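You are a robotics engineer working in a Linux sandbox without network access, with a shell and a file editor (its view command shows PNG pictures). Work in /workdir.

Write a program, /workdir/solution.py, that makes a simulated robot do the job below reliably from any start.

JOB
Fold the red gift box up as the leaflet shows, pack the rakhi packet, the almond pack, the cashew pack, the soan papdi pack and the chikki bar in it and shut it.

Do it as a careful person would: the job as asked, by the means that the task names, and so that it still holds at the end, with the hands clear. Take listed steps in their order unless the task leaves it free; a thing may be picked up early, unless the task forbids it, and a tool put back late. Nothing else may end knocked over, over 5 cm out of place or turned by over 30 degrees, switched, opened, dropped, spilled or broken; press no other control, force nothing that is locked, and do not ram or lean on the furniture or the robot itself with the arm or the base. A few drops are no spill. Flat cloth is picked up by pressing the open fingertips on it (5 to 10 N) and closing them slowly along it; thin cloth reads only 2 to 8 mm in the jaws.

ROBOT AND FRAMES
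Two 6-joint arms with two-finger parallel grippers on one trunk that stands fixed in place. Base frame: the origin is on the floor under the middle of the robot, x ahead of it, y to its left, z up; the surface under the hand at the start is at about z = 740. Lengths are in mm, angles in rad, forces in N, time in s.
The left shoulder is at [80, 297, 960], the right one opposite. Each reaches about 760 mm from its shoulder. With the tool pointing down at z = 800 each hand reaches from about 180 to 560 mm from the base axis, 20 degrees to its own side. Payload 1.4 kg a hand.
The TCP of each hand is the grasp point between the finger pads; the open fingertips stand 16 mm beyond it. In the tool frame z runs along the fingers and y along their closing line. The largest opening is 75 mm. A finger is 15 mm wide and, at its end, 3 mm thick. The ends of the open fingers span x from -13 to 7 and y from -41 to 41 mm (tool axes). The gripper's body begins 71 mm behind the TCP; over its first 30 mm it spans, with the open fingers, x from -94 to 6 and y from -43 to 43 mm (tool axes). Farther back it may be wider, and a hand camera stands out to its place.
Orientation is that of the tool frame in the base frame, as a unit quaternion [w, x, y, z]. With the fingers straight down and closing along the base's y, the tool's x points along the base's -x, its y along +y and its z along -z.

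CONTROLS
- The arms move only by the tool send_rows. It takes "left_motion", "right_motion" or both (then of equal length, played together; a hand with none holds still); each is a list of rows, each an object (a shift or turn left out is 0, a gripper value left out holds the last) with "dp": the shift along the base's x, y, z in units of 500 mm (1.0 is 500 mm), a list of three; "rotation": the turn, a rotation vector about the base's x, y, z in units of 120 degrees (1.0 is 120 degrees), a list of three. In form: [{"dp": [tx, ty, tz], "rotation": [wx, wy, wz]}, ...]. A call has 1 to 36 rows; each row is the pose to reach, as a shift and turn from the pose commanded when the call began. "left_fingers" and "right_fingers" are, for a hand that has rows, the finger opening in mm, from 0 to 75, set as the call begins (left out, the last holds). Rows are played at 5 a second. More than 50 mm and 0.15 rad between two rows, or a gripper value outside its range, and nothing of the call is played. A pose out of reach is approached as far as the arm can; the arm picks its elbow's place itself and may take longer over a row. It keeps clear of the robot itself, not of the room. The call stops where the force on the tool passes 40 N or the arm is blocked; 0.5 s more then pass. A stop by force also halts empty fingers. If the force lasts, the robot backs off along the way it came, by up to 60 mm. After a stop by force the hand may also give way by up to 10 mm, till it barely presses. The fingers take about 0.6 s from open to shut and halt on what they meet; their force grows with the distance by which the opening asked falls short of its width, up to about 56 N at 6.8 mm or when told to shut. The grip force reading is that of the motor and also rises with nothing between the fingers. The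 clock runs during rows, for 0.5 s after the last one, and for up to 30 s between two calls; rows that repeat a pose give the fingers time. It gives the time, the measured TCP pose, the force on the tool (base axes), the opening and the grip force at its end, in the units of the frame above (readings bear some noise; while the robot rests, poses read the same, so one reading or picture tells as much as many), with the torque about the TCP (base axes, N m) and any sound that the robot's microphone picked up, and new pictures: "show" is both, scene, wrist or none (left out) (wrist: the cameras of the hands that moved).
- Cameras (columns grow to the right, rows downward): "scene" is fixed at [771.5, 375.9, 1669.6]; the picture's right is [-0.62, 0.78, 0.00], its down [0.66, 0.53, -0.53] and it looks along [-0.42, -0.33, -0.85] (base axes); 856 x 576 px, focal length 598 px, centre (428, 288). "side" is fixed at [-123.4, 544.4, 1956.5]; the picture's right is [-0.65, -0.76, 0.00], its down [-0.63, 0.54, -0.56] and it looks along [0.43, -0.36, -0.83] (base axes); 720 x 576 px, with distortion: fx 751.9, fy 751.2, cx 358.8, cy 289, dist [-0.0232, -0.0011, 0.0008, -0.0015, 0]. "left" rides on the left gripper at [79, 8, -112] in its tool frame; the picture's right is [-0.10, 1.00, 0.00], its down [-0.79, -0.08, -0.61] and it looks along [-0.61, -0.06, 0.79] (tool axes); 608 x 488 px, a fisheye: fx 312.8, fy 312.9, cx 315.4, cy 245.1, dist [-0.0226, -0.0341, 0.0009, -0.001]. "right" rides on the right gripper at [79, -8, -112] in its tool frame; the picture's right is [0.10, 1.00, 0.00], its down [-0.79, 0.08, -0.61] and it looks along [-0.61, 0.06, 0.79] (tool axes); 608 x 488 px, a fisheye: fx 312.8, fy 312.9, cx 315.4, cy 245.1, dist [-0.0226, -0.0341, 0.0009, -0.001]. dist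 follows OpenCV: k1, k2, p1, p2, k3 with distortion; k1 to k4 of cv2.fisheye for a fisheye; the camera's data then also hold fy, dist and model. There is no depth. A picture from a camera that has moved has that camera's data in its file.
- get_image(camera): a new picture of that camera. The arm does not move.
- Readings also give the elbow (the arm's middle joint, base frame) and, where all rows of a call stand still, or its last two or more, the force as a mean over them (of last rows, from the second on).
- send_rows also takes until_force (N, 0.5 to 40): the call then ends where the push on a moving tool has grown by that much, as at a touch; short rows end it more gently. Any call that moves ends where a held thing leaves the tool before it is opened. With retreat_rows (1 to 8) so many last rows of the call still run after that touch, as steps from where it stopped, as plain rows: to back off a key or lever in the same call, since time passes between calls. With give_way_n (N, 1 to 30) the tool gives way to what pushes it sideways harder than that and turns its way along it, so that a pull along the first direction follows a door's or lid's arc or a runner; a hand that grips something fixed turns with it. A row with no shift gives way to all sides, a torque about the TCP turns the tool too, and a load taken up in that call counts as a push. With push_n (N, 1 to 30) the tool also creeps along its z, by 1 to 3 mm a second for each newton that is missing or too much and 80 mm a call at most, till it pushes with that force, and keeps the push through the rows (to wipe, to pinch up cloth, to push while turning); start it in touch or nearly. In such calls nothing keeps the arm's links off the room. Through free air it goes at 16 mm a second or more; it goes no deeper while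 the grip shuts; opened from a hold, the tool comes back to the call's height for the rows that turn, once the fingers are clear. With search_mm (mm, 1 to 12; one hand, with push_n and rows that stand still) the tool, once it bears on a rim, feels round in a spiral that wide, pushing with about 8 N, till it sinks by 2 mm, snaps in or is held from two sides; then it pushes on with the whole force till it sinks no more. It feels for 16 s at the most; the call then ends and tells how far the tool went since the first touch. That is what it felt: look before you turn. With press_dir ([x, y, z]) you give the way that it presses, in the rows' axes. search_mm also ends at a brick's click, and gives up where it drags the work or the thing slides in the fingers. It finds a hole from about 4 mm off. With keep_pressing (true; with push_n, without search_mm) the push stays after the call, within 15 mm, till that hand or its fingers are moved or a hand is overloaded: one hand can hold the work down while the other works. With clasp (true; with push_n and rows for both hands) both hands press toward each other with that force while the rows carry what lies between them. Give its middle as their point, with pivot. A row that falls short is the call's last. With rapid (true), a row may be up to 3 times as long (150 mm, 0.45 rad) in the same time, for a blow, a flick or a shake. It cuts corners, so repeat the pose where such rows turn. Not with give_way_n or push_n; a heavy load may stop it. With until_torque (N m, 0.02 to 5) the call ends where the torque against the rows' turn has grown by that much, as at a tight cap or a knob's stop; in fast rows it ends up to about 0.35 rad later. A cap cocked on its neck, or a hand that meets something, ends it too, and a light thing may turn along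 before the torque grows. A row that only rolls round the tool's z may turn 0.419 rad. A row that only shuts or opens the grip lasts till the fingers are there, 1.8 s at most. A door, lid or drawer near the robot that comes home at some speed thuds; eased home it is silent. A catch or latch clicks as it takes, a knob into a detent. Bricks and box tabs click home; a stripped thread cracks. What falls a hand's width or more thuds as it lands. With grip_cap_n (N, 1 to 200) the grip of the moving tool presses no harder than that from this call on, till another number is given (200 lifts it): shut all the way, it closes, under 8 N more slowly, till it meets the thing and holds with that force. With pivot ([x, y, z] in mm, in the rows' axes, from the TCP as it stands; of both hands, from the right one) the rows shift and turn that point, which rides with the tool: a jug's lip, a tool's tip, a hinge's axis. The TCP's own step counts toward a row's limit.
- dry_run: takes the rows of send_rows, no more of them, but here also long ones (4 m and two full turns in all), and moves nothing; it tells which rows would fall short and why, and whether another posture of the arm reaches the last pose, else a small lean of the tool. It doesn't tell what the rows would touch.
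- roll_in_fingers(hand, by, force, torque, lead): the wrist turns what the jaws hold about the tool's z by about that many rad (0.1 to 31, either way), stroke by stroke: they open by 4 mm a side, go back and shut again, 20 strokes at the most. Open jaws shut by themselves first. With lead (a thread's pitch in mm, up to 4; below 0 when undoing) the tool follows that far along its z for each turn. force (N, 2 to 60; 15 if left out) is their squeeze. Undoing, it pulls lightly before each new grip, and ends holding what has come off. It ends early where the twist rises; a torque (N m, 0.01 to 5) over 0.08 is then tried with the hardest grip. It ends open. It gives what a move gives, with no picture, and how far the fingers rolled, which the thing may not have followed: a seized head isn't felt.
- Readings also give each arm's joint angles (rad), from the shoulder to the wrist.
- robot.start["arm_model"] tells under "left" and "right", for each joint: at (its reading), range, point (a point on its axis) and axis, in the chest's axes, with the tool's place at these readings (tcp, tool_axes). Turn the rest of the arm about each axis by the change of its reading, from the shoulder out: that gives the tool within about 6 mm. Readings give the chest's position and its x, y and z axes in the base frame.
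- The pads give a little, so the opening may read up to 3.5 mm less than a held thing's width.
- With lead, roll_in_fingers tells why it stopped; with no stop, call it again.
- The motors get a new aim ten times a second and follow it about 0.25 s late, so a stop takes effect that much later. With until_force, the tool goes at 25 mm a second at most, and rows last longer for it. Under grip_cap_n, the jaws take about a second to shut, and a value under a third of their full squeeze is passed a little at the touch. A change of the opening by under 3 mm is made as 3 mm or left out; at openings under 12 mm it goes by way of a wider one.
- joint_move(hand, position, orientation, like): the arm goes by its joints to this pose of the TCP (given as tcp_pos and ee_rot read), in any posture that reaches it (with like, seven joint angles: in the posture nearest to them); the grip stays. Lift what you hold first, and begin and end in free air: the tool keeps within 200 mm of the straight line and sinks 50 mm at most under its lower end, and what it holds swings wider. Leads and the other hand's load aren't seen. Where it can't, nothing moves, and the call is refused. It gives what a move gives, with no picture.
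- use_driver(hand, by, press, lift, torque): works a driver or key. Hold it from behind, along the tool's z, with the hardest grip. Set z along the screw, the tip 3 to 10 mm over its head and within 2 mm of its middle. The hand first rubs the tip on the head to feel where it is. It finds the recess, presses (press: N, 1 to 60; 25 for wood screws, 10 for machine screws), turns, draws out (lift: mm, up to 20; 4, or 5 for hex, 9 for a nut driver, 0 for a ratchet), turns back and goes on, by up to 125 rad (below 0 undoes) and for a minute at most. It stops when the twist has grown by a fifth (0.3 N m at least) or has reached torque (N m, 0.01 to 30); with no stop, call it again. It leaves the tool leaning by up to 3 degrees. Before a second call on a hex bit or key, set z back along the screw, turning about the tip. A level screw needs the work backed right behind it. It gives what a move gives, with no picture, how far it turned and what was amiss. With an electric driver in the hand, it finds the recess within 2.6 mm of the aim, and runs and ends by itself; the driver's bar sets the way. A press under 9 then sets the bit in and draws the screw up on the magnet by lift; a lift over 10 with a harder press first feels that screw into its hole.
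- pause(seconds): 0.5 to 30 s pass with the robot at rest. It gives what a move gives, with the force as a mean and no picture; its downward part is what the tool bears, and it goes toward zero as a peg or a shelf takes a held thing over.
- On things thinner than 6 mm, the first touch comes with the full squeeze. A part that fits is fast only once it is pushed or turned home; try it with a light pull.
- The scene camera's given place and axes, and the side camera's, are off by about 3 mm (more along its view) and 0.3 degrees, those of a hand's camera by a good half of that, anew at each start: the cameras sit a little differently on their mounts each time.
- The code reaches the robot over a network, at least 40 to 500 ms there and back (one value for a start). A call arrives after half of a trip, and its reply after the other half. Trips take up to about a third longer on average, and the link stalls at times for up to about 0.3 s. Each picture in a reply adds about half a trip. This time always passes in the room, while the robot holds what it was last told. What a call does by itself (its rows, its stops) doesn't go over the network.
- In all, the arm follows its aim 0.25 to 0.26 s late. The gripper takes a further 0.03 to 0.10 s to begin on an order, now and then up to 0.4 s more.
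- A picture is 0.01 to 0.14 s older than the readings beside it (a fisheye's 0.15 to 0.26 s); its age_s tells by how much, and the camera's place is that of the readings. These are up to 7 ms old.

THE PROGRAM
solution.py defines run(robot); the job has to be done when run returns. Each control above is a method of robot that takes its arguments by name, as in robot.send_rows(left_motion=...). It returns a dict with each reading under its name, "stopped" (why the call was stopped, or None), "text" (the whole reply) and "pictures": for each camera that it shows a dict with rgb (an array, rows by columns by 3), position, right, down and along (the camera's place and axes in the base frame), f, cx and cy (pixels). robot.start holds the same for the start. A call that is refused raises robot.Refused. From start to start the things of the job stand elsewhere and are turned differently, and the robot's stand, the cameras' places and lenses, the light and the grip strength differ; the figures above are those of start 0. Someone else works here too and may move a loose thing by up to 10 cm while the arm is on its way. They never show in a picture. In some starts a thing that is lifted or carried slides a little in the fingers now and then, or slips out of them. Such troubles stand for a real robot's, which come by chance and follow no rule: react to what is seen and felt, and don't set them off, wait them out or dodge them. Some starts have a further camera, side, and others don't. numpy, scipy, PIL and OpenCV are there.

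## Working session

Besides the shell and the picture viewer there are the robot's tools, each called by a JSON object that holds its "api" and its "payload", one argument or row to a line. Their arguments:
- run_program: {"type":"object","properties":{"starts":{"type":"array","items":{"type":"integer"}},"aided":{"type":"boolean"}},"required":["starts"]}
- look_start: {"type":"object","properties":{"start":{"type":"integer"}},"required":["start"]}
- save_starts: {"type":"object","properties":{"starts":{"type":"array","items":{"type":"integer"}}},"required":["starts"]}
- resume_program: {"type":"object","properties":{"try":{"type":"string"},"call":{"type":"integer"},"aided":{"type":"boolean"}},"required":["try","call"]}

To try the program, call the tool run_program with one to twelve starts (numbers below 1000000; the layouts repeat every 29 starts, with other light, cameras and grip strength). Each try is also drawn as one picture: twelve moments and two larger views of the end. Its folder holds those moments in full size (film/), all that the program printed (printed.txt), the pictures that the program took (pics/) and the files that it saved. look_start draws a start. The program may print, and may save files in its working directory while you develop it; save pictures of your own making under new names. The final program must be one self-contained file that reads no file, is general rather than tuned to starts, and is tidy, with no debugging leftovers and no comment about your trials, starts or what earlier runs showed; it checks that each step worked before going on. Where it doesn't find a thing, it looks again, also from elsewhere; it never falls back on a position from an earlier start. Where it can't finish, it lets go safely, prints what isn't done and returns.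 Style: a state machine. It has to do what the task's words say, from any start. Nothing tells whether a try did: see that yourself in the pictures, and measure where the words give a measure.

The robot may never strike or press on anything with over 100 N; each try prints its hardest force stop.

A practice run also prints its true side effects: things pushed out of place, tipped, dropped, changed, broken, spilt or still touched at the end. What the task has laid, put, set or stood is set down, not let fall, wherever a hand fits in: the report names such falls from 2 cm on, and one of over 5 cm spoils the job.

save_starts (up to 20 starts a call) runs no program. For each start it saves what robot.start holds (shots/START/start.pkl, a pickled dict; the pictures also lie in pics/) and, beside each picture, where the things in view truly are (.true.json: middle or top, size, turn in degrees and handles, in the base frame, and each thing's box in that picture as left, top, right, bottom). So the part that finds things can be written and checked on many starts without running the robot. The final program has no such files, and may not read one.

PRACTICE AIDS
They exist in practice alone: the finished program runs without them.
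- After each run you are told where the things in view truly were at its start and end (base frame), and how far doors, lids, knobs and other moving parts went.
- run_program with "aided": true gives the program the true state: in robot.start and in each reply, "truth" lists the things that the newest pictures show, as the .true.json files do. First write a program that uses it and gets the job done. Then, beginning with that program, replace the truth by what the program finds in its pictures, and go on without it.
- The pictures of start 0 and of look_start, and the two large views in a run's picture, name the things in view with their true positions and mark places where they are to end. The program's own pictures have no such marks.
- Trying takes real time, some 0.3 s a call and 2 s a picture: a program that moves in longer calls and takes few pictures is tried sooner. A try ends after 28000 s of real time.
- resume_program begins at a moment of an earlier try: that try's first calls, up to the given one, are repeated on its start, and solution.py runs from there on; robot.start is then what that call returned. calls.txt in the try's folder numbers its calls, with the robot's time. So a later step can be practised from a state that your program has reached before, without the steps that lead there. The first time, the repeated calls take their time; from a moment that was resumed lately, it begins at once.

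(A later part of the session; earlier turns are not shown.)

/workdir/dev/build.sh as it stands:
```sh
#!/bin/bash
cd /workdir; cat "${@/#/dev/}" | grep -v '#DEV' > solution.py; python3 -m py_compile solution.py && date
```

```bash
cd /workdir/src && cat i_pack.py x_dev.py mock.py build.sh
```

```text
from h_fold import *  #DEV
# ---------------------------------------------------------------- moving the packs

SIZES = {"rakhi packet": (110, 40, 17), "almond pack": (70, 50, 20), "cashew pack": (70, 50, 20),
         "soan papdi pack": (55, 55, 20), "chikki bar": (90, 40, 17)}
# Where each pack's middle goes in the box's frame, or how far off the middle of the pack that it goes on.
BERTHS = {"rakhi packet": (0, 46, None), "almond pack": (-41, -22, None), "cashew pack": (41, -22, None),
          "soan papdi pack": (3, 2, "almond pack"), "chikki bar": (0, 0, "rakhi packet")}
HOLD = np.array([(-86, -58), (86, 76)])  # the part of the floor where the lid's wings and flap do not come down


class Pack:
    def __init__(self, name, pose):
        self.name, self.size, self.pose = name, np.array(SIZES[name], float), pose
        self.seat = None  # its pose in the box's frame, once it is packed

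    @property
    def box(self):
        return self.pose, self.size / 2

    def turns(self):
        """The turns that leave the pack's shape as it is."""
        return frame(np.zeros(3), about(Z, rad(np.arange(0, 360, 90 if self.size[0] == self.size[1] else 180))))

    def gap(self, poses, boxes):
        """For each pose of the pack, the least gap to the boxes."""
        footprint = np.array(list(product(np.linspace(-0.5, 0.5, 7), np.linspace(-0.5, 0.5, 4), [0]))) * self.size
        return box_gap(place(poses[..., None, :, :], footprint), 0, boxes)

    def edges(self):
        """Points on the pack's upper and lower edges, and their outward normals."""
        rows = [(np.roll((s, along), axis), up, np.roll((s, 0), axis)) for axis, s, up in product((0, 1), (1, -1), (1, -1))
                for along in np.linspace(-0.85, 0.85, 7 if up > 0 else 4)]
        return np.array([(*p, up) for p, up, _ in rows]) * self.size / 2, np.array([(*n, 0.0) for _, _, n in rows])

    def filling(self, pose):
        """Balls (x, y, z, radius) that fill the pack in that pose."""
        inner = self.size / 2 - 8
        centres = place(pose, np.array(list(product(np.linspace(-1, 1, 5), (-1, 1), [0]))) * inner)
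        return np.c_[centres, np.full(len(centres), 11)]


def pick_step(pack, play):
    ways = []
    for turn, tilt in product(pack.turns(), rad([0, -10, 10, -20, 20, -32, 32])):
        R = turn[:3, :3] @ DOWN @ about(Y, tilt)
        tip, grasp = lowest_corner(R), frame(np.zeros(3), R, (-2, 0, 8))
        grasp = shifted(grasp, Z * (3.5 - pack.size[2] / 2 - place(grasp, tip)[2]))
        ways.append(Way([shifted(grasp, Z * 40), grasp], tip, abs(tilt)))
    return Step("pick up the " + pack.name, pack.name, ways, min(pack.size[1] + play, 75), [pack.name])


def set_step(pack, pick, origin, spots):
    """Setting a pack, held as by that pick, down at one of the spots (pose, cost)."""
    ways = []
    for (spot, cost), turn in product(spots, pack.turns()):
        down = spot @ turn @ pick.poses[1]
        rise = 72 - spot[2, 3] + pack.size[2] / 2 if origin == "box" else 35
        ways.append(Way([shifted(down, Z * rise), down], pick.tip, cost, spot=spot @ turn))
    return Step("set down the " + pack.name, origin, ways, pack.size[1] + 9, [pack.name])


def draw_step(pack, moves):
    """Pressing on a pack and sliding it by one of the moves (shift, cost)."""
    ways = []
    for R, (move, cost) in product(upright_axes(np.arange(-80, 81, 16), [-10, -25, -38, -46, -53]), moves):
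        tip, top = lowest_corner(R), pack.pose[:3, 3] + Z * pack.size[2] / 2 + 7 * unit(move)
        poses = frame([top + Z * 35, top, top + move, top + move + Z * 35], R, tip)
        ways.append(Way(np.linalg.inv(pack.pose) @ poses, tip, cost + R[2, 2]))
    return Step("draw the " + pack.name + " nearer", pack.name, ways, 14, [pack.name], force=6)


class Packer(Planner):
    """The steps that move a pack."""

    def __init__(self, rig, finder):
        super().__init__(rig)
        self.finder = finder

    def others(self, pack):
        return [other.box for other in self.rig.packs.values() if other is not pack]

    def berths(self, pack):
        """Free spots (pose, cost) for the pack in the box."""
        x, y, under = BERTHS[pack.name]
        middle = np.array([x, y, CARD + pack.size[2] / 2])
        if under in self.rig.packs and self.rig.packs[under].seat is not None:
            middle += self.rig.packs[under].seat[:3, 3] * (1, 1, 0) + Z * SIZES[under][2]
        elif under:
            middle[:2] = BERTHS[under][:2]
        offsets = np.array(list(product(range(-9, 10, 3), range(-9, 10, 3), [0])))
        spots = frame(middle + offsets)
        beyond = np.maximum(HOLD[0] - spots[:, :2, 3], spots[:, :2, 3] - HOLD[1]) + pack.size[:2] / 2
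        gap = pack.gap(self.tracker.box @ spots, self.others(pack))
        costs = norm(offsets) / 25 + np.maximum(beyond + 3, 0).sum(1) / 6 + np.maximum(9 - gap, 0) / 5
        return [(spots[i], costs[i]) for i in np.argsort(costs)[:25] if gap[i] > 2]

    def remoteness(self, pack, points):
        """How awkward the points are for the hand on the pack's side of the carton."""
        side = np.sign(pack.pose[1, 3] - self.tracker.box[1, 3] - 1e-3)
        return norm(points[:, :2] - (420, 380 * side)) / 300

    def stands(self, pack, keep_out):
        """Free spots (pose, cost) for the pack on the table, within easy reach."""
        grid = product(range(290, 620, 20), range(-650, 700, 20), [TABLE + pack.size[2] / 2], rad([0, 45, 90, 135]))
        spots = level_poses(np.array(list(grid)))
        spots = spots[self.remoteness(pack, spots[:, :3, 3]) < 1.1]
        beyond_edge = frame([self.rig.table_edge - 500, 0, TABLE]), np.array([500, 2000, 100])
        gap = pack.gap(spots, self.others(pack) + list(self.rig.furniture.values()))
        free = (gap > 14) & (pack.gap(spots, keep_out) > 2) & (pack.gap(spots, [beyond_edge]) > 15)
        costs = norm(spots[:, :3, 3] - pack.pose[:3, 3]) / 400 + self.remoteness(pack, spots[:, :3, 3])
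        costs += np.maximum(36 - gap, 0) / 15 + abs(spots[:, 1, 0]) / 4
        return [(spots[i], costs[i]) for i in np.argsort(costs) if free[i]][:60]

    def draws(self, pack):
        """Free ways (shift, cost) along which the pack can slide."""
        moves = np.array([length * about(Z, a)[0] for length in (50, 85, 120) for a in rad(np.arange(0, 360, 20))])
        poses = shifted(pack.pose, moves[:, None] * np.linspace(0.25, 1, 6)[:, None])
        gaps = pack.gap(poses, self.rig.solids([pack.name]) + panel_boxes(self.tracker.frames(), NAMES[1:]))
        ends = poses[:, -1, :3, 3]
        costs = 4 * self.remoteness(pack, ends) + np.maximum(25 - gaps[:, -1], 0) / 10
        free = (gaps.min(1) > 9) & (ends[:, 0] > self.rig.table_edge + 60)
        return [(moves[i], costs[i]) for i in np.argsort(costs) if free[i]][:10]

    def choose_carry(self, pack, origin, spots):
        """The best plans of one arm for picking the pack up and setting it down; or None."""
        for play in (24, 11) if spots else ():
            pairs = [(pick, plan) for arm in self.arms for pick in self.rank(pick_step(pack, play), arm)[:10]
                     for plan in self.rank(set_step(pack, pick, origin, spots), arm)[:1]]
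            if pairs:
                return max(pairs, key=lambda pair: pair[0].score + pair[1].score)
        return None

    def reach_for(self, pack, plan):
        """Goes over the pack and has a close look; tells whether it still lies as the plan takes it to."""
        arm, planned = plan.arm, pack.pose
        if arm.gap_to(plan.at(plan.poses), plan.opening, arm.other.balls()).min() < 30:
            arm.other.park()
        arm.travel(plan.hover(), plan.opening, rest=1, look=True)
        self.rig.verify()
        if not self.finder.confirm(pack, self.rig.views[-1:]):
            raise Trouble(f"the {pack.name} is not where it was")
        pack.pose = min(pack.pose @ pack.turns(), key=lambda pose: apart(pose, planned)[1])
        note("seen", pack.name, arm, plan.tip)  #DEV
        if (np.array(apart(pack.pose, planned)) > (9, 0.14)).any():
            return False
        arm.glide(plan.hover(), tip=plan.tip)
        arm.settle()
        return True

    def check_grip(self, arm, pack):
        if abs(arm.opening - pack.size[1]) > 7 or arm.squeeze < 3:
            raise Trouble(f"the {pack.name} is not in the fingers")

    def carry(self, pack, pick, plan):
        """Picks the pack up and sets it down as planned, unless it has been moved."""
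        arm = pick.arm
        note(pick.step.title, "", pick); note(plan.step.title, "", plan)  #DEV
        if not self.reach_for(pack, pick):
            return
        arm.glide(pick.at(pick.poses[1]), tip=pick.tip, step=12, rest=0)
        arm.stay(5, fingers=0, cap=15)
        note("grip", pack.name, arm, pick.tip)  #DEV
        self.check_grip(arm, pack)
        pack.seat, arm.held, arm.grasp = None, pack, np.linalg.inv(pick.poses[1])
        arm.rise(40)
        self.check_grip(arm, pack)
        arm.travel(plan.hover())
        arm.approach(plan.hover(), plan.tip)
        self.check_grip(arm, pack)
        held(self, arm, pack)  #DEV
        down = plan.at(plan.poses[1])
        arm.glide(shifted(down, Z * 22), tip=plan.tip, step=14)
        arm.settle(1.5)
        arm.glide([down, down], [NO_FORCE, -Z * 2], plan.tip, step=8)
        note("down", "box", arm, plan.tip)  #DEV
        self.check_grip(arm, pack)
        arm.held, pack.pose = None, plan.at(plan.spot)
        arm.stay(2, fingers=plan.opening)
        arm.glide(shifted(plan.hover(), Z * 10), tip=plan.tip, step=18, look=True)
        self.finder.confirm(pack, self.rig.views[-1:])
        seat = np.linalg.inv(self.tracker.box) @ pack.pose
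        corners = place(seat, pack.edges()[0])[:, :2]
        if pack.name in self.rig.packs and plan.step.origin == "box" and ((corners > HOLD[0] - 3) & (corners < HOLD[1] + 3)).all():
            pack.seat = seat
        placed(self, pack, plan)  #DEV

    def draw(self, pack):
        """Slides a pack that the fingers cannot take where it lies."""
        moves = self.draws(pack)
        pair = moves and self.choose(draw_step(pack, moves))
        if not pair:
            raise Trouble(f"the {pack.name} is out of reach")
        plan = pair[0]
        note(plan.step.title, "", plan)  #DEV
        if self.reach_for(pack, plan):
            self.press(plan)
            move = plan.at(plan.poses[2])[:3, 3] - plan.at(plan.poses[1])[:3, 3]
            push = (0.45 * unit(move) - Z) * plan.step.force
            plan.arm.glide(plan.at(plan.poses[1:3]), push, plan.tip, step=10)
            note("drawn", pack.name, plan.arm, plan.tip)  #DEV
            pack.pose = shifted(pack.pose, move)
            self.let_go(plan, rest=1, look=True)
            self.finder.find_packs(self.rig.views[-1:] + self.rig.snap(), [pack.name])

    def put_aside(self, pack, keep_out):
        """Brings the pack to a free spot on the table, or else a neighbour that leaves the fingers no room."""
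        crowd = [other for other in self.rig.packs.values() if other.seat is None and pack.gap(pack.pose, [other.box]) < 25]
        for mover in sorted(crowd, key=lambda other: other is not pack):
            pair = self.choose_carry(mover, "room", self.stands(mover, keep_out + [pack.box] * (mover is not pack)))
            if pair:
                return self.carry(mover, *pair)
        return self.draw(pack)


import pickle,time,os,io
np.set_printoptions(precision=1,suppress=True,linewidth=220,legacy='1.25')
RIG=None; N=[0]
TN={'front':'front wall','top':'wall top','inner':'inner wall','back':'back wall','lid':'lid','flap':'lid flap'}
for s_,w_ in(('+','right'),('-','left')): TN.update({'side'+s_:w_+' side','fore'+s_:w_+' front ear','aft'+s_:w_+' back ear','wing'+s_:w_+' lid wing'})
def log(*a):
    with open('out.txt','a') as f: print(N[0],*a,file=f)
def truth(r): return {x['name'].replace('red gift box ',''):x for x in (r['truth']['things'] if isinstance(r['truth'],dict) else r['truth'])} if 'truth' in r else {}
def tang(r): t=truth(r); return {k:t[v]['now'] for k,v in TN.items() if v in t and 'now' in t[v]}
def astr(A): return ' '.join(f'{k}={v:.0f}' for k,v in A.items() if abs(v)>1.5)
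def tpose(t): return frame(t['centre'],about(Z,rad(t['yaw'])))
def perr(p):
    t=truth(RIG.reply).get(p.name); m=90 if p.size[0]==p.size[1] else 180
    return t and f"err {p.pose[:3,3]-t['centre']} {(deg(heading_of(p.pose))-t['yaw']+m/2)%m-m/2:.0f} tilt {t['tilt']}"
def record(rig,order,r):
    N[0]+=1
    d={k:v for k,v in rig.reply.items() if k not in('pictures','arm_model')}
    d['pictures']={c:{**p,'rgb':cv2.imencode('.jpg',p['rgb'],[cv2.IMWRITE_JPEG_QUALITY,97,cv2.IMWRITE_JPEG_SAMPLING_FACTOR,cv2.IMWRITE_JPEG_SAMPLING_FACTOR_444])[1]} for c,p in (r.get('pictures') or {}).items()}
    d['n']=N[0]; d['tag']=''; d['kw']={k:v for k,v in order.items() if 'motion' not in k}
    if d['pictures']: d['state']=rig.tracker.snapshot(); d['packs']={k:(p.pose,p.size) for k,p in rig.packs.items()}; d['furniture']=dict(rig.furniture)
    with open('log.pkl','ab') as f: pickle.dump(d,f)
    for l in r.get('text','').split('\n'):
        if any(w in l.lower() for w in('click','thud','sound','crack','left the','slid')): log('HEARD',l[:150])
def seen(rig,view):
    A=tang(rig.reply); t=rig.tracker; b=truth(rig.reply).get('red gift box')
    if hasattr(view,'logged') or not rig.tracking: return
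    view.logged=1
    bad=' '.join(f'{k}={deg(t.angles[k]):.0f}/{v:.0f}' for k,v in A.items() if abs(deg(t.angles[k])-v)>3.5)
    log('see',view.name,f'{view.found}/{view.expected}','LOW' if agreement([view])<.68 else '',b and (t.x[:2]-b['centre'][:2]),b and round(deg(wrap(t.x[2]-rad(b['yaw']))),1),bad)
def held(packer,arm,pack):
    pose,sh=packer.finder.fit_pack(pack,RIG.views[-1:]); t=truth(RIG.reply).get(pack.name); R=arm.pose[:3,:3].T
    log('  held fit',R@(pose[:3,3]-pack.pose[:3,3]),round(sh,2),'true',t and R@(t['centre']-pack.pose[:3,3]),t and t['tilt'])
def placed(packer,pack,plan): log('PLACED',pack.name,pack.pose[:3,3],'off',pack.pose[:3,3]-plan.at(plan.spot)[:3,3],'seat',pack.seat is not None and pack.seat[:3,3],perr(pack))
def note(tag,name,a,b=None):
    r=RIG.reply
    if isinstance(a,Plan):
        f=lambda p:f"{p.arm.hand} score {p.score:.2f} at {local(RIG.tracker.box,p.at(p.poses[1])[:3,3]).round()} z {p.at(p.poses[1])[:3,2].round(2).tolist()} x {p.at(p.poses[1])[:3,0].round(1).tolist()}"
        log(f"t={r['time_s']:.0f}",tag.upper(),name,f(a),'' if b is None else f'| {f(b)} gap {b.gap:.0f}')
    else:
        H=RIG.origin(name) if b is not None else RIG.tracker.box; b=TIP if b is None else b
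        bx=truth(r).get('red gift box',{})
        log(' ',tag,local(H,place(a.pose,b)),'aim',local(H,place(a.goal,b)),'w',a.opening,'g',a.squeeze,'F',(H[:3,:3].T@a.force).round(),astr({k:v for k,v in tang(r).items() if name in NAMES and k in family(name)+lineage(name) or name=='front' and k[:4] in('side','fore')}),bx.get('centre',''),bx.get('yaw',''),perr(RIG.packs[name]) if name in RIG.packs else '')
class Pk(pickle.Pickler):
    def persistent_id(s,o):
        if o is RIG.robot: return 'robot'
        if o is RIG.views: return 'views'
        if isinstance(o,State): return 'S'+o.name
        if isinstance(o,type) and globals().get(o.__name__) is o and o.__module__==__name__: return 'C'+o.__name__
class Up(pickle.Unpickler):
    def persistent_load(s,i): return s.robot if i=='robot' else [] if i=='views' else State[i[1:]] if i[0]=='S' else globals()[i[1:]]
def passing(job,state):
    if state is State.CLEAR or state is State.RECOVER:
        RIG.reply={k:v for k,v in RIG.reply.items() if k!='pictures'}
        if not os.path.exists(f'ck_{N[0]}.pkl'):
            with open(f'ck_{N[0]}.pkl','wb') as f: Pk(f).dump((job,state))
            t=job.tracker; log('CK',job.stage.name,t.x[:2].round(),round(deg(wrap(t.x[2]))),astr({k:deg(v) for k,v in t.angles.items()}))
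    if state is State.RECOVER and job.tries['recover']>=STOP_RECOVER: return State.WITHDRAW
    if state.name==UNTIL: return State.WITHDRAW
    return state
def run(robot):
    global RIG
    if FROM:
        with open(f'/workdir/runs/{FROM[0]}/ck_{FROM[1]}.pkl','rb') as f: u=Up(f); u.robot=robot; job,state=u.load()
        N[0]=int(FROM[1]); RIG=job.rig; STOP_RECOVER_=job.tries['recover']=0
    else:
        job=Job(robot); RIG=job.rig; state=State.SURVEY; N[0]=-1; record(RIG,{},robot.start)
    job.run(state)
    log('END',job.stage.name,'t',RIG.reply['time_s'],dict(job.tries))
# kinematic dry run of solution.py: python3 mock.py start
import sys,os,pickle,numpy as np,time,importlib.util
from scipy.spatial.transform import Rotation as Rot
sp=importlib.util.spec_from_file_location('sol','/workdir/solution.py'); S=importlib.util.module_from_spec(sp); sp.loader.exec_module(S)
import json,glob
class Mock:
    class Refused(Exception): pass
    def __init__(s,n):
        s.start=pickle.load(open(f'/workdir/shots/{n}/start.pkl','rb')); s.start['truth']=json.load(open(glob.glob(f'/workdir/shots/{n}/pics/*scene*.true.json')[0]))['things']
        if getattr(S,'FROM',None):
            run,ck=S.FROM; n_=pickle.load(open(f'/workdir/runs/{run}/ck_{ck}.pkl','rb'))[3]; f=open(f'/workdir/runs/{run}/log.pkl','rb')
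            while (d:=pickle.load(f))['n']!=n_: pass
            s.start={**d,'pictures':{'scene':0}}
        s.r={k:v for k,v in s.start.items() if k!='pictures'}; s.T={h:S.read_pose(h,s.r) for h in S.HANDS}; s.r['truth']=[t for t in s.r['truth'] if 'now' not in t]; s.r['truth']=[]
    def get_image(s,camera): return {'text':''}
    def send_rows(s,**k):
        for h in S.HANDS:
            if h+'_motion' not in k: continue
            rows=k[h+'_motion']; assert 1<=len(rows)<=36; T0=P=s.T[h]
            for r in rows:
                T=S.frame(T0[:3,3]+np.array(r['dp'])*500,S.spin(np.array(r['rotation'])*S.rad(120))@T0[:3,:3]); d,a=S.apart(P,T); assert d<=50 and a<=.15,(d,a); P=T
            s.T[h]=T; arm=S.RIG.arms[S.HANDS.index(h)]; T=S.chain(h,arm.aim)[0]
            s.r[h+'_tcp_pos']=T[:3,3].tolist(); s.r[h+'_ee_rot']=np.roll(Rot.from_matrix(T[:3,:3]).as_quat(),1).tolist(); s.r[h+'_contact_force']=list(-arm.push)
            if h+'_fingers' in k: s.r[h+'_gripper_width']=k[h+'_fingers']+(9 if k.get('grip_cap_n',200)<100 else 0); s.r[h+'_finger_force']=9
            if k.get(h+'_fingers')==0:
                for p in S.RIG.packs.values():
                    if S.norm(p.pose[:3,3]-arm.goal[:3,3])<25: s.r[h+'_gripper_width']=p.size[1]
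            s.r['time_s']+=len(rows)*.2+.7
        return {**s.r,'stopped':None,'text':''}
if __name__=='__main__':
    os.makedirs('/tmp/m',exist_ok=True); os.chdir('/tmp/m'); os.system('rm -f *'); t=time.time(); S.run(Mock(int(sys.argv[1]))); print('cpu',time.time()-t)
#!/bin/bash
# dev build: ./build.sh x1.py
cd /workdir/src; cat [a-k]_*.py x_dev.py "$@" | grep -v '^from [a-z]_[a-z]* import' > /workdir/solution.py; python3 -m py_compile /workdir/solution.py && date
```

```bash
cd /workdir/src && cat j_see.py
```

```text
from i_pack import *  #DEV
# ---------------------------------------------------------------- finding things

# Two sets of places to look from: x, y outward, z and the tilt ahead.
LOOKOUTS = (((380, 110, 980, 12), (420, 330, 1010, 28), (320, 300, 950, -10)),
            ((340, 130, 950, -5), (430, 160, 1010, 30), (390, 330, 980, 10)))
# The hue of each pack (degrees, against the table's colour): middle, spread; least and most saturation.
HUES = {"rakhi packet": (80, 12, 0.3, 2), "soan papdi pack": (140, 35, 0.1, 2), "chikki bar": (48, 16, 0.45, 2),
        "almond pack": (22, 20, 0.12, 0.55)}
# The leaflet's board, and spots (along, up) on its red pictures and on the white between them.
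BOARD, BOARD_LEAN = np.array([420.0, 297]), rad(28)
PICTURES = [(a, 222) for a in range(-162, 163, 81)] + [(a, 134) for a in range(-81, 163, 81)]
PICTURES += [(a + b, 45 + c) for a in (-101, 101) for b, c in ((-18, 0), (18, 0), (0, 18), (0, -18))]
BLANKS = [(a, b) for a in range(-162, 163, 81) for b in (183, 275)] + [(a, 45) for a in (-180, -40, 20, 185)]
BLANKS += [(-162, 134), (-140, 90), (140, 95)]


def ground(xs, ys, step, z=TABLE):
    """A level grid of points."""
    return np.stack(np.meshgrid(np.arange(*xs, step), np.arange(*ys, step), [z], indexing="ij"), -1)[:, :, 0]


def lattice(*spans):
    """All combinations of offsets, each from minus its span to plus its span in so many steps."""
    return np.array(list(product(*(np.linspace(-span, span, count) if count > 1 else [0] for span, count in spans))))


def ramp(value, low, high):
    return np.clip((value - low) / (high - low), 0, 1)


def stencil(polygons, heading, step):
    """A square mask of the polygons, turned about its middle."""
    radius = int(max(norm(polygon).max() for polygon in polygons) / step) + 1
    mask = np.zeros((2 * radius + 1,) * 2, "u1")
    for polygon in polygons:
        corners = (polygon @ about(Z, heading)[:2, :2].T)[:, ::-1] / step + radius
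        cv2.fillPoly(mask, [np.round(corners * 16).astype("i4")], 1, shift=4)
    return mask.astype("f4")


def best_matches(evidence, grid, headings, kernel):
    """For each heading the place (x, y, z, heading) where its kernel answers most, and that answer."""
    places, answers = [], []
    for heading in headings:
        answer = cv2.filter2D(evidence.astype("f4"), -1, kernel(heading), borderType=cv2.BORDER_CONSTANT)
        places.append([*grid.reshape(-1, 3)[answer.argmax()], heading])
        answers.append(answer.max())
    return np.array(places), np.array(answers)


def card_evidence(colour):
    """Plus one for red card, minus one for anything else that is not black."""
    return np.where(redness(colour) > 0.3, 1.0, -1.0 * (colour.max(-1) > 55))


def pack_evidence(name, tones):
    """How much each cell of a map of tones looks like the pack's top."""
    if name in HUES:
        hue, spread, least, most = HUES[name]
        off, saturation = abs(deg(np.arctan2(tones[..., 1], tones[..., 0])) - hue), norm(tones[..., :2])
        return ramp(off, spread + 5, spread - 5) * ramp(saturation, least / 2, least) * ramp(saturation, most + 0.2, most)
    soft = cv2.GaussianBlur(tones, (0, 0), 2)
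    print_contrast = cv2.GaussianBlur(abs(tones - soft)[..., 2], (0, 0), 1.5)
    return ramp(print_contrast, 0.025, 0.08) * ramp(norm(soft[..., :2]), 0.25, 0.15) * ramp(soft[..., 2], -0.7, -0.35)


class Finder:
    """Finds the carton, its folds, the packs and the furniture in pictures."""

    def __init__(self, rig):
        self.rig, self.tracker, self.white = rig, rig.tracker, {}

    def look_around(self, lookouts):
        views = []
        for arm, (x, y, z, tilt) in product(self.rig.arms, lookouts):
            arm.travel(frame([x, y * SIDE[arm.hand], z], DOWN @ about(Y, -rad(tilt))), 75, rest=1, look=True)
            views.append(self.rig.views[-1])
        return views + self.rig.snap()

    def refit(self, views):
        for view in sorted(views, key=lambda view: view.name in HANDS):
            self.rig.see(view)
        return agreement(views)

    def find_carton(self, views):
        """Looks for the carton, folded as it is thought to be, all over the table."""
        grid, before = ground((100, 900), (-700, 700), 6), self.tracker.snapshot()
        evidence = sum(card_evidence(view.colours(grid)) * ~self.rig.hidden(view, grid) for view in views)
        frames = panel_frames(np.eye(4), self.tracker.angles)
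        outlines = [place(T, PANELS[name].rim)[:, :2] for name, T in frames.items()]
        headings = rad(np.arange(0, 360, 4))
        places, answers = best_matches(evidence, grid, headings, lambda heading: stencil(outlines, heading, 6))
        fits = [(sum(view.found for view in views), before)] if self.rig.tracking else []
        for _ in range(2):  # the blank's two ends look much alike
            x, y, _, heading = places[answers.argmax()]
            answers[abs(wrap(headings - heading)) < 0.8] = -np.inf
            self.tracker.restore(before)
            self.tracker.assume([0, 1, 2], [x, y, heading], [12, 12, 0.06])
            self.refit(views)
            fits.append((sum(view.found for view in views), self.tracker.snapshot()))
        log("find_carton", [f[0] for f in fits])  #DEV
        self.tracker.restore(max(fits, key=lambda fit: fit[0])[1])
        self.refit(views)

    def silhouette(self, view):
        """A function that tells how many square mm of red a set of panel frames explains in the view."""
        height, width = view.rgb.shape[:2]
        pixels = ground((1.5, width), (1.5, height), 3)[..., :2].swapaxes(0, 1)
        rays = view.rays(pixels)
        points = view.eye + rays * ((view.eye[2] - TABLE) / np.maximum(-rays[..., 2:], 0.15))
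        evidence = card_evidence(view.sample(pixels)) * ~self.rig.hidden(view, points)
        evidence *= (3 * np.minimum(norm(points - view.eye), norm(self.tracker.box[:3, 3] - view.eye) + 200) / view.focal[0]) ** 2

        def explained(frames):
            mask = np.zeros(evidence.shape, "u1")
            for name, T in frames.items():
                corners = view.project(place(T, PANELS[name].rim)) / 3 - 0.5
                cv2.fillPoly(mask, [np.round(corners * 16).astype("i4")], 1, shift=4)
            return evidence[mask > 0].sum()

        return explained

    def scan_folds(self, views, names):
        """Tries all angles of these creases against the views' silhouettes; returns those that are not as thought."""
        views, angles, changed = [self.silhouette(view) for view in views], self.tracker.angles, {}
        for name in names:
            low = -60 if name[:-1] in ("fore", "aft") else 0
            trials = np.append(angles[name], rad(np.arange(low, 121, 5)))
            gains = np.array([sum(explained(self.tracker.frames(**{**changed, name: angle})) for explained in views)
                              for angle in trials])
            area = sum(4 * PANELS[member].half[:2].prod() for member in family(name))
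            gains = (gains - gains[0]) / area - 0.03 * abs(trials - trials[0])
            log("  scan", name, round(deg(trials[0])), "->", round(deg(trials[gains.argmax()])), round(gains.max(), 3))  #DEV
            if gains.max() > 0.12 and abs(trials[gains.argmax()] - trials[0]) > rad(8):
                changed[name] = trials[gains.argmax()]
        return changed

    def check_folds(self, views, names):
        """Corrects those of the creases that stand otherwise than thought; tells whether the views then agree."""
        changed = self.scan_folds(views, names)
        if changed:
            self.tracker.loosen(2)
            for name, angle in changed.items():
                self.tracker.assume_fold(name, angle, rad(6))
            self.refit(views)
        return agreement(views) > 0.66

    def tones(self, view, points):
        """Colours against the table's, as logarithms: red over green, green over blue, and brightness."""
        c = np.log((view.colours(points) + 8) / (self.white[view.name] + 8))
        return np.stack([c[..., 0] - c[..., 1], c[..., 1] - c[..., 2], c.mean(-1)], -1)

    def learn_white(self, views):
        grid, samples = ground((360, 620), (-380, 600), 12), {}
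        for view in views:
            colours = view.colours(grid)[~self.rig.hidden(view, grid)]
            samples.setdefault(view.name, []).extend([*colours[redness(colours) < 0.2], (130, 130, 120)])
        self.white = {name: np.median(rows, 0).astype("f4") for name, rows in samples.items()}

    def table_border(self, views, grid):
        """The row of the grid at which the table's colour ends all along, and how clearly it does."""
        profile = np.zeros(len(grid) - 2)
        for view in views:
            tones = self.tones(view, grid) * (3, 3, 1)
            tones[self.rig.hidden(view, grid) | (tones[..., 0] > 0.5)] = np.nan
            steps = np.ma.masked_invalid(tones[2:] - tones[:-2])
            step = norm(np.ma.median(steps, 1).filled(0)) * ramp(steps[..., 0].count(1), 8, 30)
            profile += ramp(step, 0.06, 0.4)
        return grid[profile.argmax() + 1, 0], profile.max() - np.median(profile)

    def find_table(self, views):
        """Finds the table's near edge, and the wall at its right end."""
        edge, clearness = self.table_border(views, ground((120, 420), (-400, 600), 4))
        log("table", edge[0], round(clearness, 2))  #DEV
        self.rig.table_edge = edge[0] if clearness > 1.5 else SHELF[0][0, 3] + SHELF[1][0]  # else it is under the shelf
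        foot, clearness = self.table_border(views, ground((self.rig.table_edge, 720), (-760, -380), 4).swapaxes(0, 1))
        log("wall", foot[1], round(clearness, 2))  #DEV
        if clearness > 0.6:
            self.rig.furniture["wall"] = frame([500, foot[1] - 192, 1000]), np.array([700, 200, 700])

    def find_leaflet(self, views):
        spots = np.array([(up * np.sin(BOARD_LEAN), a, up * np.cos(BOARD_LEAN)) for a, up in PICTURES + BLANKS])
        weights = np.r_[np.ones(len(PICTURES)), -np.ones(len(BLANKS))] / len(PICTURES)
        best = np.array([780, 0, TABLE, 0])
        for offsets in (lattice((260, 27), (500, 46), (0, 1), (0.8, 11)), lattice((20, 9), (20, 9), (0, 1), (0.16, 9))):
            points = place(level_poses(best + offsets)[:, None], spots)
            answers = sum((ramp(redness(view.colours(points)), 0.08, 0.2) * view.shows(view.project(points))) @ weights
                          for view in views)
            best = best + offsets[answers.argmax()]
        log("leaflet", best[:2], deg(best[3]), round(answers.max(), 2))  #DEV
        if answers.max() > 0.9:
            middle = frame(np.zeros(3), about(Y, BOARD_LEAN), (-20, 0, -BOARD[1] / 2))
            self.rig.furniture["leaflet"] = level_poses(best) @ middle, np.array([26, *(BOARD / 2 + 6)])

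    def fit_pack(self, pack, views, turn=0.2):
        """Fits the pack's edges to the views near where it is thought to be; returns its pose and their sharpness."""
        spots, normals, frames = *pack.edges(), self.tracker.frames()
        best = np.append(pack.pose[:3, 3], heading_of(pack.pose))
        points, sights = place(pack.pose, spots), []
        for view in views:
            shown = ~self.rig.hidden(view, points, [pack.name])
            shown &= (spots[:, 2] > 0) | ((normals @ local(pack.pose, view.eye)) > norm(pack.size))
            shown &= card_depth(frames, view.eye, unit(points - view.eye)) > norm(points - view.eye) - 12
            if shown[spots[:, 2] > 0].mean() > 0.55:
                sights.append((view, shown, norm(best[:3] - view.eye) / view.focal[0]))
        if not sights:
            return pack.pose, 0.0
        for reach, count, heights, turn in ((16, 9, 1, turn), (4, 7, 5, 0.08), (1.5, 5, 5, 0.025)):
            places = best + lattice((reach, count), (reach, count), (reach, heights), (turn, max(int(turn / 0.08), 5)))
            poses, total, weight = level_poses(places)[:, None], 0, 0
            for view, shown, pixel in sights:
                across = normals[shown] * max(reach / 5, 0.8 * pixel)
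                inside, outside = (np.log(view.colours(place(poses, spots[shown] + s * across)) + 8) for s in (-1, 1))
                contrast = norm(inside - outside)
                total, weight = total + (contrast / (contrast + 0.25)).sum(1) / pixel, weight + shown.sum() / pixel
            sharpness = total / weight - 0.001 * (places[:, 2] - pack.pose[2, 3]) ** 2
            best = places[sharpness.argmax()]
        return level_poses(best), sharpness.max()

    def find_packs(self, views, names):
        """Looks for these packs all over the table; those that are not found are no longer known."""
        known = {name: self.rig.packs.pop(name, None) or Pack(name, None) for name in names}
        grid = ground((self.rig.table_edge - 30, 900), (-650, 750), 3, TABLE + 19)
        sights = [(self.tones(view, grid), ~self.rig.hidden(view, grid)) for view in views]
        for name in sorted(names, key=lambda name: [*HUES, name].index(name)):
            evidence = sum(pack_evidence(name, tones) * shown for tones, shown in sights)
            evidence /= np.maximum(sum(shown for _, shown in sights), min(len(views), 2))
            evidence *= box_gap(grid[..., None, :], 0, self.rig.solids(NAMES)) > 6
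            corners = np.array([(-1, -1), (1, -1), (1, 1), (-1, 1)]) * SIZES[name][:2] / 2

            def kernel(heading):
                outer = stencil([corners + 12 * np.sign(corners)], heading, 3)
                inner = cv2.erode(outer, cv2.getStructuringElement(cv2.MORPH_ELLIPSE, (9, 9)), borderValue=0)
                return inner / inner.sum() - 0.6 * (outer - inner) / (outer - inner).sum()

            places, answers = best_matches(evidence, grid, rad(np.arange(0, 180, 12)), kernel)
            pack = known[name]
            pack.seat, pack.pose = None, level_poses(places[answers.argmax()] - (0, 0, pack.size[2] / 2, 0))
            pack.pose, sharpness = self.fit_pack(pack, views, np.pi / 2)
            pack.dev = answers.max(), sharpness  #DEV
            log("find_pack", name, pack.pose[:3, 3], round(answers.max(), 2), round(sharpness, 2))  #DEV
            if answers.max() > 0.2 and sharpness > 0.36:
                self.rig.packs[name] = pack

    def confirm(self, pack, views):
        """Finds the pack where it is thought to be, or else anywhere; tells whether it was found."""
        for least, more in ((0.5, list), (0.44, self.rig.snap)):
            views = views + more()
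            pose, sharpness = self.fit_pack(pack, views)
            log("  confirm", pack.name, pose[:3, 3] - pack.pose[:3, 3], round(sharpness, 2))  #DEV
            if sharpness > least:
                pack.pose = pose
                return True
        self.find_packs(views, [pack.name])
        return pack.name in self.rig.packs

    def check_packs(self, views):
        """Looks again for the loose packs whose places the views show empty."""
        loose = [pack for pack in self.rig.packs.values() if pack.seat is None]
        gone = [pack.name for pack in loose if 0 < self.fit_pack(pack, views)[1] < 0.33]
        if gone:
            log("gone", gone)  #DEV
            self.find_packs(views, gone)
```

```bash
cd /workdir/src && cat k_job.py dv.py dr.py
```

```text
from j_see import *  #DEV
# ---------------------------------------------------------------- the job


class State(Enum):
    SURVEY = auto()
    CLEAR = auto()
    CENTRE = auto()
    SIDES = auto()
    EARS = auto()
    FRONT = auto()
    LOCK = auto()
    FLAPS = auto()
    BACK = auto()
    PACK = auto()
    SHUT = auto()
    WITHDRAW = auto()
    RECOVER = auto()
    END = auto()


# The stages of the work in their order: what each achieves, and the creases that it may bend.
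STAGES = {
    State.SIDES: ("folding the sides up", family("side+") + family("side-")),
    State.EARS: ("folding the ears in", family("side+") + family("side-")),
    State.FRONT: ("folding the front wall", family("front")),
    State.LOCK: ("locking the front wall", family("front")),
    State.FLAPS: ("folding the wings and the flap", ["wing+", "wing-", "flap"]),
    State.BACK: ("folding the back wall", LID),
    State.PACK: ("packing", []),
    State.SHUT: ("shutting the lid", ["back", "lid"]),
}
HOME_SHIFTS = ((0, 0), (-8, 25), (8, -20), (-14, -10))


class GiveUp(Exception):
    """A step has failed too often."""


class Job:
    """The state machine. Each pass through a stage does one step; CLEAR and CENTRE make room before every step."""

    def __init__(self, robot):
        self.rig = Rig(robot)
        self.tracker, self.finder = self.rig.tracker, Finder(self.rig)
        self.folder, self.packer = Folder(self.rig), Packer(self.rig, self.finder)
        self.stage, self.tries = State.SIDES, Counter()
        self.leeway, self.home_number = 8, 0

    def run(self, state=State.SURVEY):
        while state is not State.END:
            try:
                state = passing(self, state)  #DEV
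                state = getattr(self, state.name.lower())()
            except OutOfReach as trouble:
                log("OUT OF REACH", trouble)  #DEV
                self.home_number += self.off_home() < 8
                self.leeway, state = 8, State.CLEAR
            except (Trouble, self.rig.robot.Refused) as trouble:
                log("TROUBLE", trouble)  #DEV
                print("Trouble:", trouble)
                state = State.RECOVER
            except GiveUp as reason:
                log("GIVE UP", reason)  #DEV
                print("Giving up:", reason)
                state = State.WITHDRAW

    def attempt(self, what, limit):
        self.tries[what] += 1
        if self.tries[what] > limit:
            raise GiveUp(f"could not {what}")

    def advance(self):
        self.stage = State(self.stage.value + 1)
        return self.stage if self.stage is State.WITHDRAW else State.CLEAR

    def angle(self, name):
        return deg(self.tracker.angles[name])

    def far_first(self, names):
        return sorted(names, key=lambda name: -place(self.tracker.box, PANELS[name].middle)[0])

    def inspect(self, *creases):
        """Checks the result of a step in the hand's last picture and those of the fixed cameras."""
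        views = self.rig.views[-1:] + self.rig.snap()
        if not self.finder.check_folds(views, creases):
            raise Trouble("the carton does not look as expected")
        self.finder.check_packs(views)
        return State.CLEAR

    def home(self):
        """Where both hands reach all of the blank, its near edges well on the table or well over the table's edge."""
        edge, way = self.rig.table_edge, np.sign(-self.tracker.box[1, 1])
        x = max(edge + 170, 385) if edge < 255 else max(min(edge + 112, 410), edge + 65)
        dx, dy = HOME_SHIFTS[self.home_number % len(HOME_SHIFTS)]
        return level_poses(np.array([x + dx, way * (80 + dy), TABLE, np.pi * (way > 0)]))

    def off_home(self):
        distance, turn = apart(self.tracker.box, self.home())
        return max(distance, 190 * turn)

    def keep_out(self):
        """Boxes that cover the carton's way home, and the room that the hands need round it there."""
        front = -241 if self.stage.value <= State.FRONT.value else -130
        boxes = [(self.home() @ frame([0, (front + 373) / 2, 0]), np.array([200, (373 - front) / 2, 100]))]
        for box in blend(self.tracker.box, self.home(), np.linspace(0, 1, 6), np.zeros(3)):
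            boxes += [(T, half + 14) for T, half in panel_boxes(panel_frames(box, self.tracker.angles), NAMES)]
        return boxes

    def unpacked(self):
        return [name for name in SIZES if name not in self.rig.packs or self.rig.packs[name].seat is None]

    def look_everywhere(self):
        self.tries["look"] += 1
        return self.finder.look_around(LOOKOUTS[self.tries["look"] % 2 == 0])

    def survey(self):
        self.attempt("find the box", 3)
        views = self.rig.views[-4:] + self.look_everywhere()
        self.finder.find_carton(views)
        if agreement(views) < 0.66 or sum(view.found for view in views) < 200:
            return State.SURVEY
        self.rig.tracking = True
        self.finder.find_leaflet(views)
        self.finder.learn_white(views)
        self.finder.find_table(views)
        self.finder.find_packs(views, list(SIZES))
        return State.CLEAR

    def clear(self):
        """Finds the packs that have gone missing, and moves those aside that lie in the way."""
        missing = [name for name in SIZES if name not in self.rig.packs and self.tries["find " + name] < 4]
        if missing:
            self.tries.update("find " + name for name in missing)
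            self.finder.find_packs(self.look_everywhere(), missing)
            return State.CLEAR
        keep_out = self.keep_out()
        packs = [pack for pack in self.rig.packs.values() if pack.seat is None and pack.gap(pack.pose, keep_out) < 0.01]
        if not packs:
            return State.CENTRE
        pack = min(packs, key=lambda pack: (self.tries[f"move the {pack.name} aside"], -abs(pack.pose[1, 3])))
        self.attempt(f"move the {pack.name} aside", 8)
        self.packer.put_aside(pack, [(T, half + 8) for T, half in keep_out])
        return State.CLEAR

    def centre(self):
        """Slides the carton to where the hands can work on it."""
        if self.off_home() < self.leeway:
            self.leeway = 28
            return self.stage
        self.attempt("slide the carton within reach", 16)
        self.leeway = 8 + self.tries["slide the carton within reach"] / 2
        distance, turn = apart(self.tracker.box, self.home())
        walled = min(self.angle("side+"), self.angle("side-")) > 55
        for part in np.array([1, 0.6, 0.3]) / max(distance / 130, turn / rad(28), 1):
            target = blend(self.tracker.box, self.home(), np.array([part]), np.zeros(3))[0]
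            try:
                (self.folder.drag if walled else self.folder.slide)(target)
                return self.inspect()
            except OutOfReach:
                continue
        self.home_number += 1
        return State.CLEAR

    def lifted(self, name, hinge):
        return self.folder.edge(name, hinge)[2] > 4.5 or self.folder.overhangs(name)

    def bend(self, name, hinge, last):
        """Pries a panel's edge off the table or, if it is clear of it, carries it round the hinge to that angle."""
        if self.lifted(name, hinge):
            self.attempt(f"fold the {hinge}", 5)
            self.folder.fold(name, hinge, rad(last))
            return self.inspect(*family(hinge))
        self.attempt(f"pry up the {name}", 6)
        self.folder.pry(name)
        self.rig.verify()
        return State.CLEAR

    def sides(self):
        if not self.lifted("inner", "front"):  # the hand has no room for this once the sides stand
            return self.bend("inner", "front", 80)
        for name in self.far_first(["side+", "side-"]):
            if self.angle(name) < 70:
                return self.bend(name, name, 163)
        return self.advance()

    def ears(self):
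        sides = self.far_first(["side+", "side-"])
        for side in sides:
            for name in family(side)[1:]:
                if self.angle(name) < 70:
                    self.attempt(f"fold the ear {name}", 4)
                    self.folder.fold_ear(name)
                    return self.inspect(name)
        for side in sides:
            if abs(self.angle(side) - 90) > 2.5 + 3 * self.tries[f"straighten the {side}"]:
                self.attempt(f"straighten the {side}", 4)
                self.folder.straighten(side, rad(91))
                self.rig.verify()
                return State.CLEAR
        return self.advance()

    def tucked(self):
        return min(self.angle("front"), (self.angle("top") + self.angle("inner")) / 2) > 72

    def front(self):
        if self.tucked():
            return self.advance()
        if self.angle("front") < 20:
            return self.bend("inner", "front", 80)
        self.attempt("tuck in the front", 4)
        self.folder.tuck()
        return self.inspect("front", "top", "inner")

    def lock(self):
        if not self.tucked():
            self.stage, self.rig.clicks = State.FRONT, 0
            return State.CLEAR
        if self.rig.clicks >= 2:
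            return self.advance()
        self.attempt("click the tabs home", 4)
        self.folder.click()
        return self.inspect("front", "top", "inner")

    def flaps(self):
        for name in self.far_first(["wing+", "wing-"]):
            if self.angle(name) < 80:
                return self.bend(name, name, 171)
        if self.angle("flap") < 72:  # creased any further, the flap would not bear on the front wall and hold the lid
            return self.bend("flap", "flap", 142 + 3 * self.tries["fold the flap"])
        return self.advance()

    def back(self):
        if self.angle("back") + self.angle("lid") > 8:
            return self.advance()
        self.attempt("fold the back wall up", 4)
        self.folder.lift_lid()
        return self.inspect("back")

    def pack(self):
        for name in self.unpacked():
            if name in self.rig.packs and self.tries["pack " + name] < 8:
                self.tries["pack " + name] += 1
                pack = self.rig.packs[name]
                pair = self.packer.choose_carry(pack, "box", self.packer.berths(pack))
                if pair:
                    self.packer.carry(pack, *pair)
                else:
                    self.packer.put_aside(pack, [(T, half + 8) for T, half in self.keep_out()])
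                return State.CLEAR
        return self.advance()

    def shut(self):
        if self.angle("back") + self.angle("lid") > 174:
            return self.advance()
        self.attempt("shut the lid", 4)
        self.folder.shut()
        for arm in self.rig.arms:
            arm.park()
        self.rig.snap("left")
        return self.inspect("back", "lid", "back", "lid")

    def recover(self):
        """Frees the hands, and finds the carton, its folds and the packs anew."""
        self.attempt("recover", 14)
        for arm in self.rig.arms:
            arm.release()
        if not self.rig.tracking:
            return State.SURVEY
        self.tracker.loosen(3, rad(2))
        views = self.look_everywhere()
        if agreement(views) < 0.75:
            self.finder.find_carton(views)
        if not self.finder.check_folds(views, STAGES[self.stage][1] * 2):
            return State.RECOVER
        self.finder.find_packs(views, self.unpacked())
        return State.CLEAR

    def withdraw(self):
        for arm in self.rig.arms:
            try:
                arm.release()
                arm.park()
            except (Trouble, self.rig.robot.Refused) as trouble:
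                print("Trouble:", trouble)
        undone = [what for stage, (what, _) in STAGES.items() if stage.value >= self.stage.value and what != "packing"]
        undone += ["packing the " + name for name in self.unpacked()]
        print("Not done: " + ", ".join(undone) if undone else "The box is folded, packed and shut.")
        return State.END


#FIN def run(robot):
#FIN     Job(robot).run()
# offline helpers
import sys,glob,pickle,time; sys.path.insert(0,'/workdir/src')
from d_track import *
from PIL import Image
np.set_printoptions(precision=1,suppress=True,linewidth=220)
def rundir(n):
    if '_' in str(n): a,b=n.split('_'); return f'/workdir/runs/{int(a):03d}_start{b}'
    return sorted(glob.glob(f'/workdir/runs/{int(n):03d}_*'))[0] if n is not None else sorted(glob.glob('/workdir/runs/*'))[-1]
def load(n=None):
    L=[]
    with open(rundir(n)+'/log.pkl','rb') as f:
        while True:
            try: L.append(pickle.load(f))
            except EOFError: return L
def pic(d,c):
    p=dict(d['pictures'][c])
    if p['rgb'].ndim<3: p['rgb']=cv2.imdecode(p['rgb'],1)
    return p
def sheet(ims,cols=3,scale=1,path='/tmp/a.png',gain=1):
    h=max(i.shape[0] for i in ims); w=max(i.shape[1] for i in ims)
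    ims=[np.pad(i,((0,h-i.shape[0]),(0,w-i.shape[1]),(0,0))) for i in ims]; ims+=[ims[0]*0]*(-len(ims)%cols)
    g=np.vstack([np.hstack(ims[i:i+cols]) for i in range(0,len(ims),cols)])
    g=np.clip(g*float(gain),0,255).astype('u1')
    Image.fromarray(cv2.resize(g,None,fx=scale,fy=scale,interpolation=cv2.INTER_AREA)).save(path)
def label(im,t): im=np.ascontiguousarray(im); cv2.putText(im,str(t),(5,22),0,.7,(255,255,0),2); return im
TN={'front':'front wall','top':'wall top','inner':'inner wall','back':'back wall','lid':'lid','flap':'lid flap'}
for s,w in(('+','right'),('-','left')): TN.update({'side'+s:w+' side','fore'+s:w+' front ear','aft'+s:w+' back ear','wing'+s:w+' lid wing'})
def truth(r): return {x['name'].replace('red gift box ',''):x for x in (r['truth']['things'] if isinstance(r['truth'],dict) else r['truth'])}
def tang(r): t=truth(r); return {k:t[v]['now'] for k,v in TN.items() if v in t and 'now' in t[v]}
def overlay(view,tr=None,scale=1):
    im=cv2.resize(view.rgb,None,fx=scale,fy=scale,interpolation=cv2.INTER_CUBIC)
    if hasattr(view,'fit'):
        panel,px,n,off,found=view.fit
        for p,m,o,f in zip(px,n,off,found): cv2.circle(im,tuple(np.round((p*scale-.5)*16).astype(int)),20,(0,255,0) if f and abs(o)<1.5 else (255,255,0) if f else (0,120,255),-1,cv2.LINE_AA,4)
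    return im
import json
def shot(n):
    s=pickle.load(open(f'/workdir/shots/{n}/start.pkl','rb')); T={}
    for f in glob.glob(f'/workdir/shots/{n}/pics/*.true.json'): T.update({t['name']:t for t in json.load(open(f))['things']})
    return s,T
def ortho(view,x0=100,x1=900,y0=-750,y1=650,res=2,z=740):
    X_,Y_=np.meshgrid(np.arange(x1,x0,-res),np.arange(y1,y0,-res),indexing='ij'); px=view.project(np.stack([X_,Y_,0*X_+z],-1).astype(float))
    return (view.sample(px)*view.shows(px,1)[...,None]).astype('u1')
# offline replay helpers
from dv import *
import builtins
for k_ in('log','note','record','seen'): setattr(builtins,k_,lambda *a,**k:None)
from j_see import *
SURV=[58,59,62,65,66,69,71,75,78,83]
class Fake:
    def __init__(s,d): s.start={**d,'pictures':{c:pic(d,c) for c in d['pictures']}}
def tpose(t): return frame(t['centre'],about(Z,rad(t['yaw'])))
def views_of(rig,L):
    V=[]
    for d in L:
        rig.reply=d
        for c in d['pictures']: v=rig.view(c,pic(d,c)); v.d=d; V.append(v)
    return V
def perr(p,t):
    m=90 if p.size[0]==p.size[1] else 180
    return p.pose[:3,3]-t['centre'],(deg(heading_of(p.pose))-t['yaw']+m/2)%m-m/2
```

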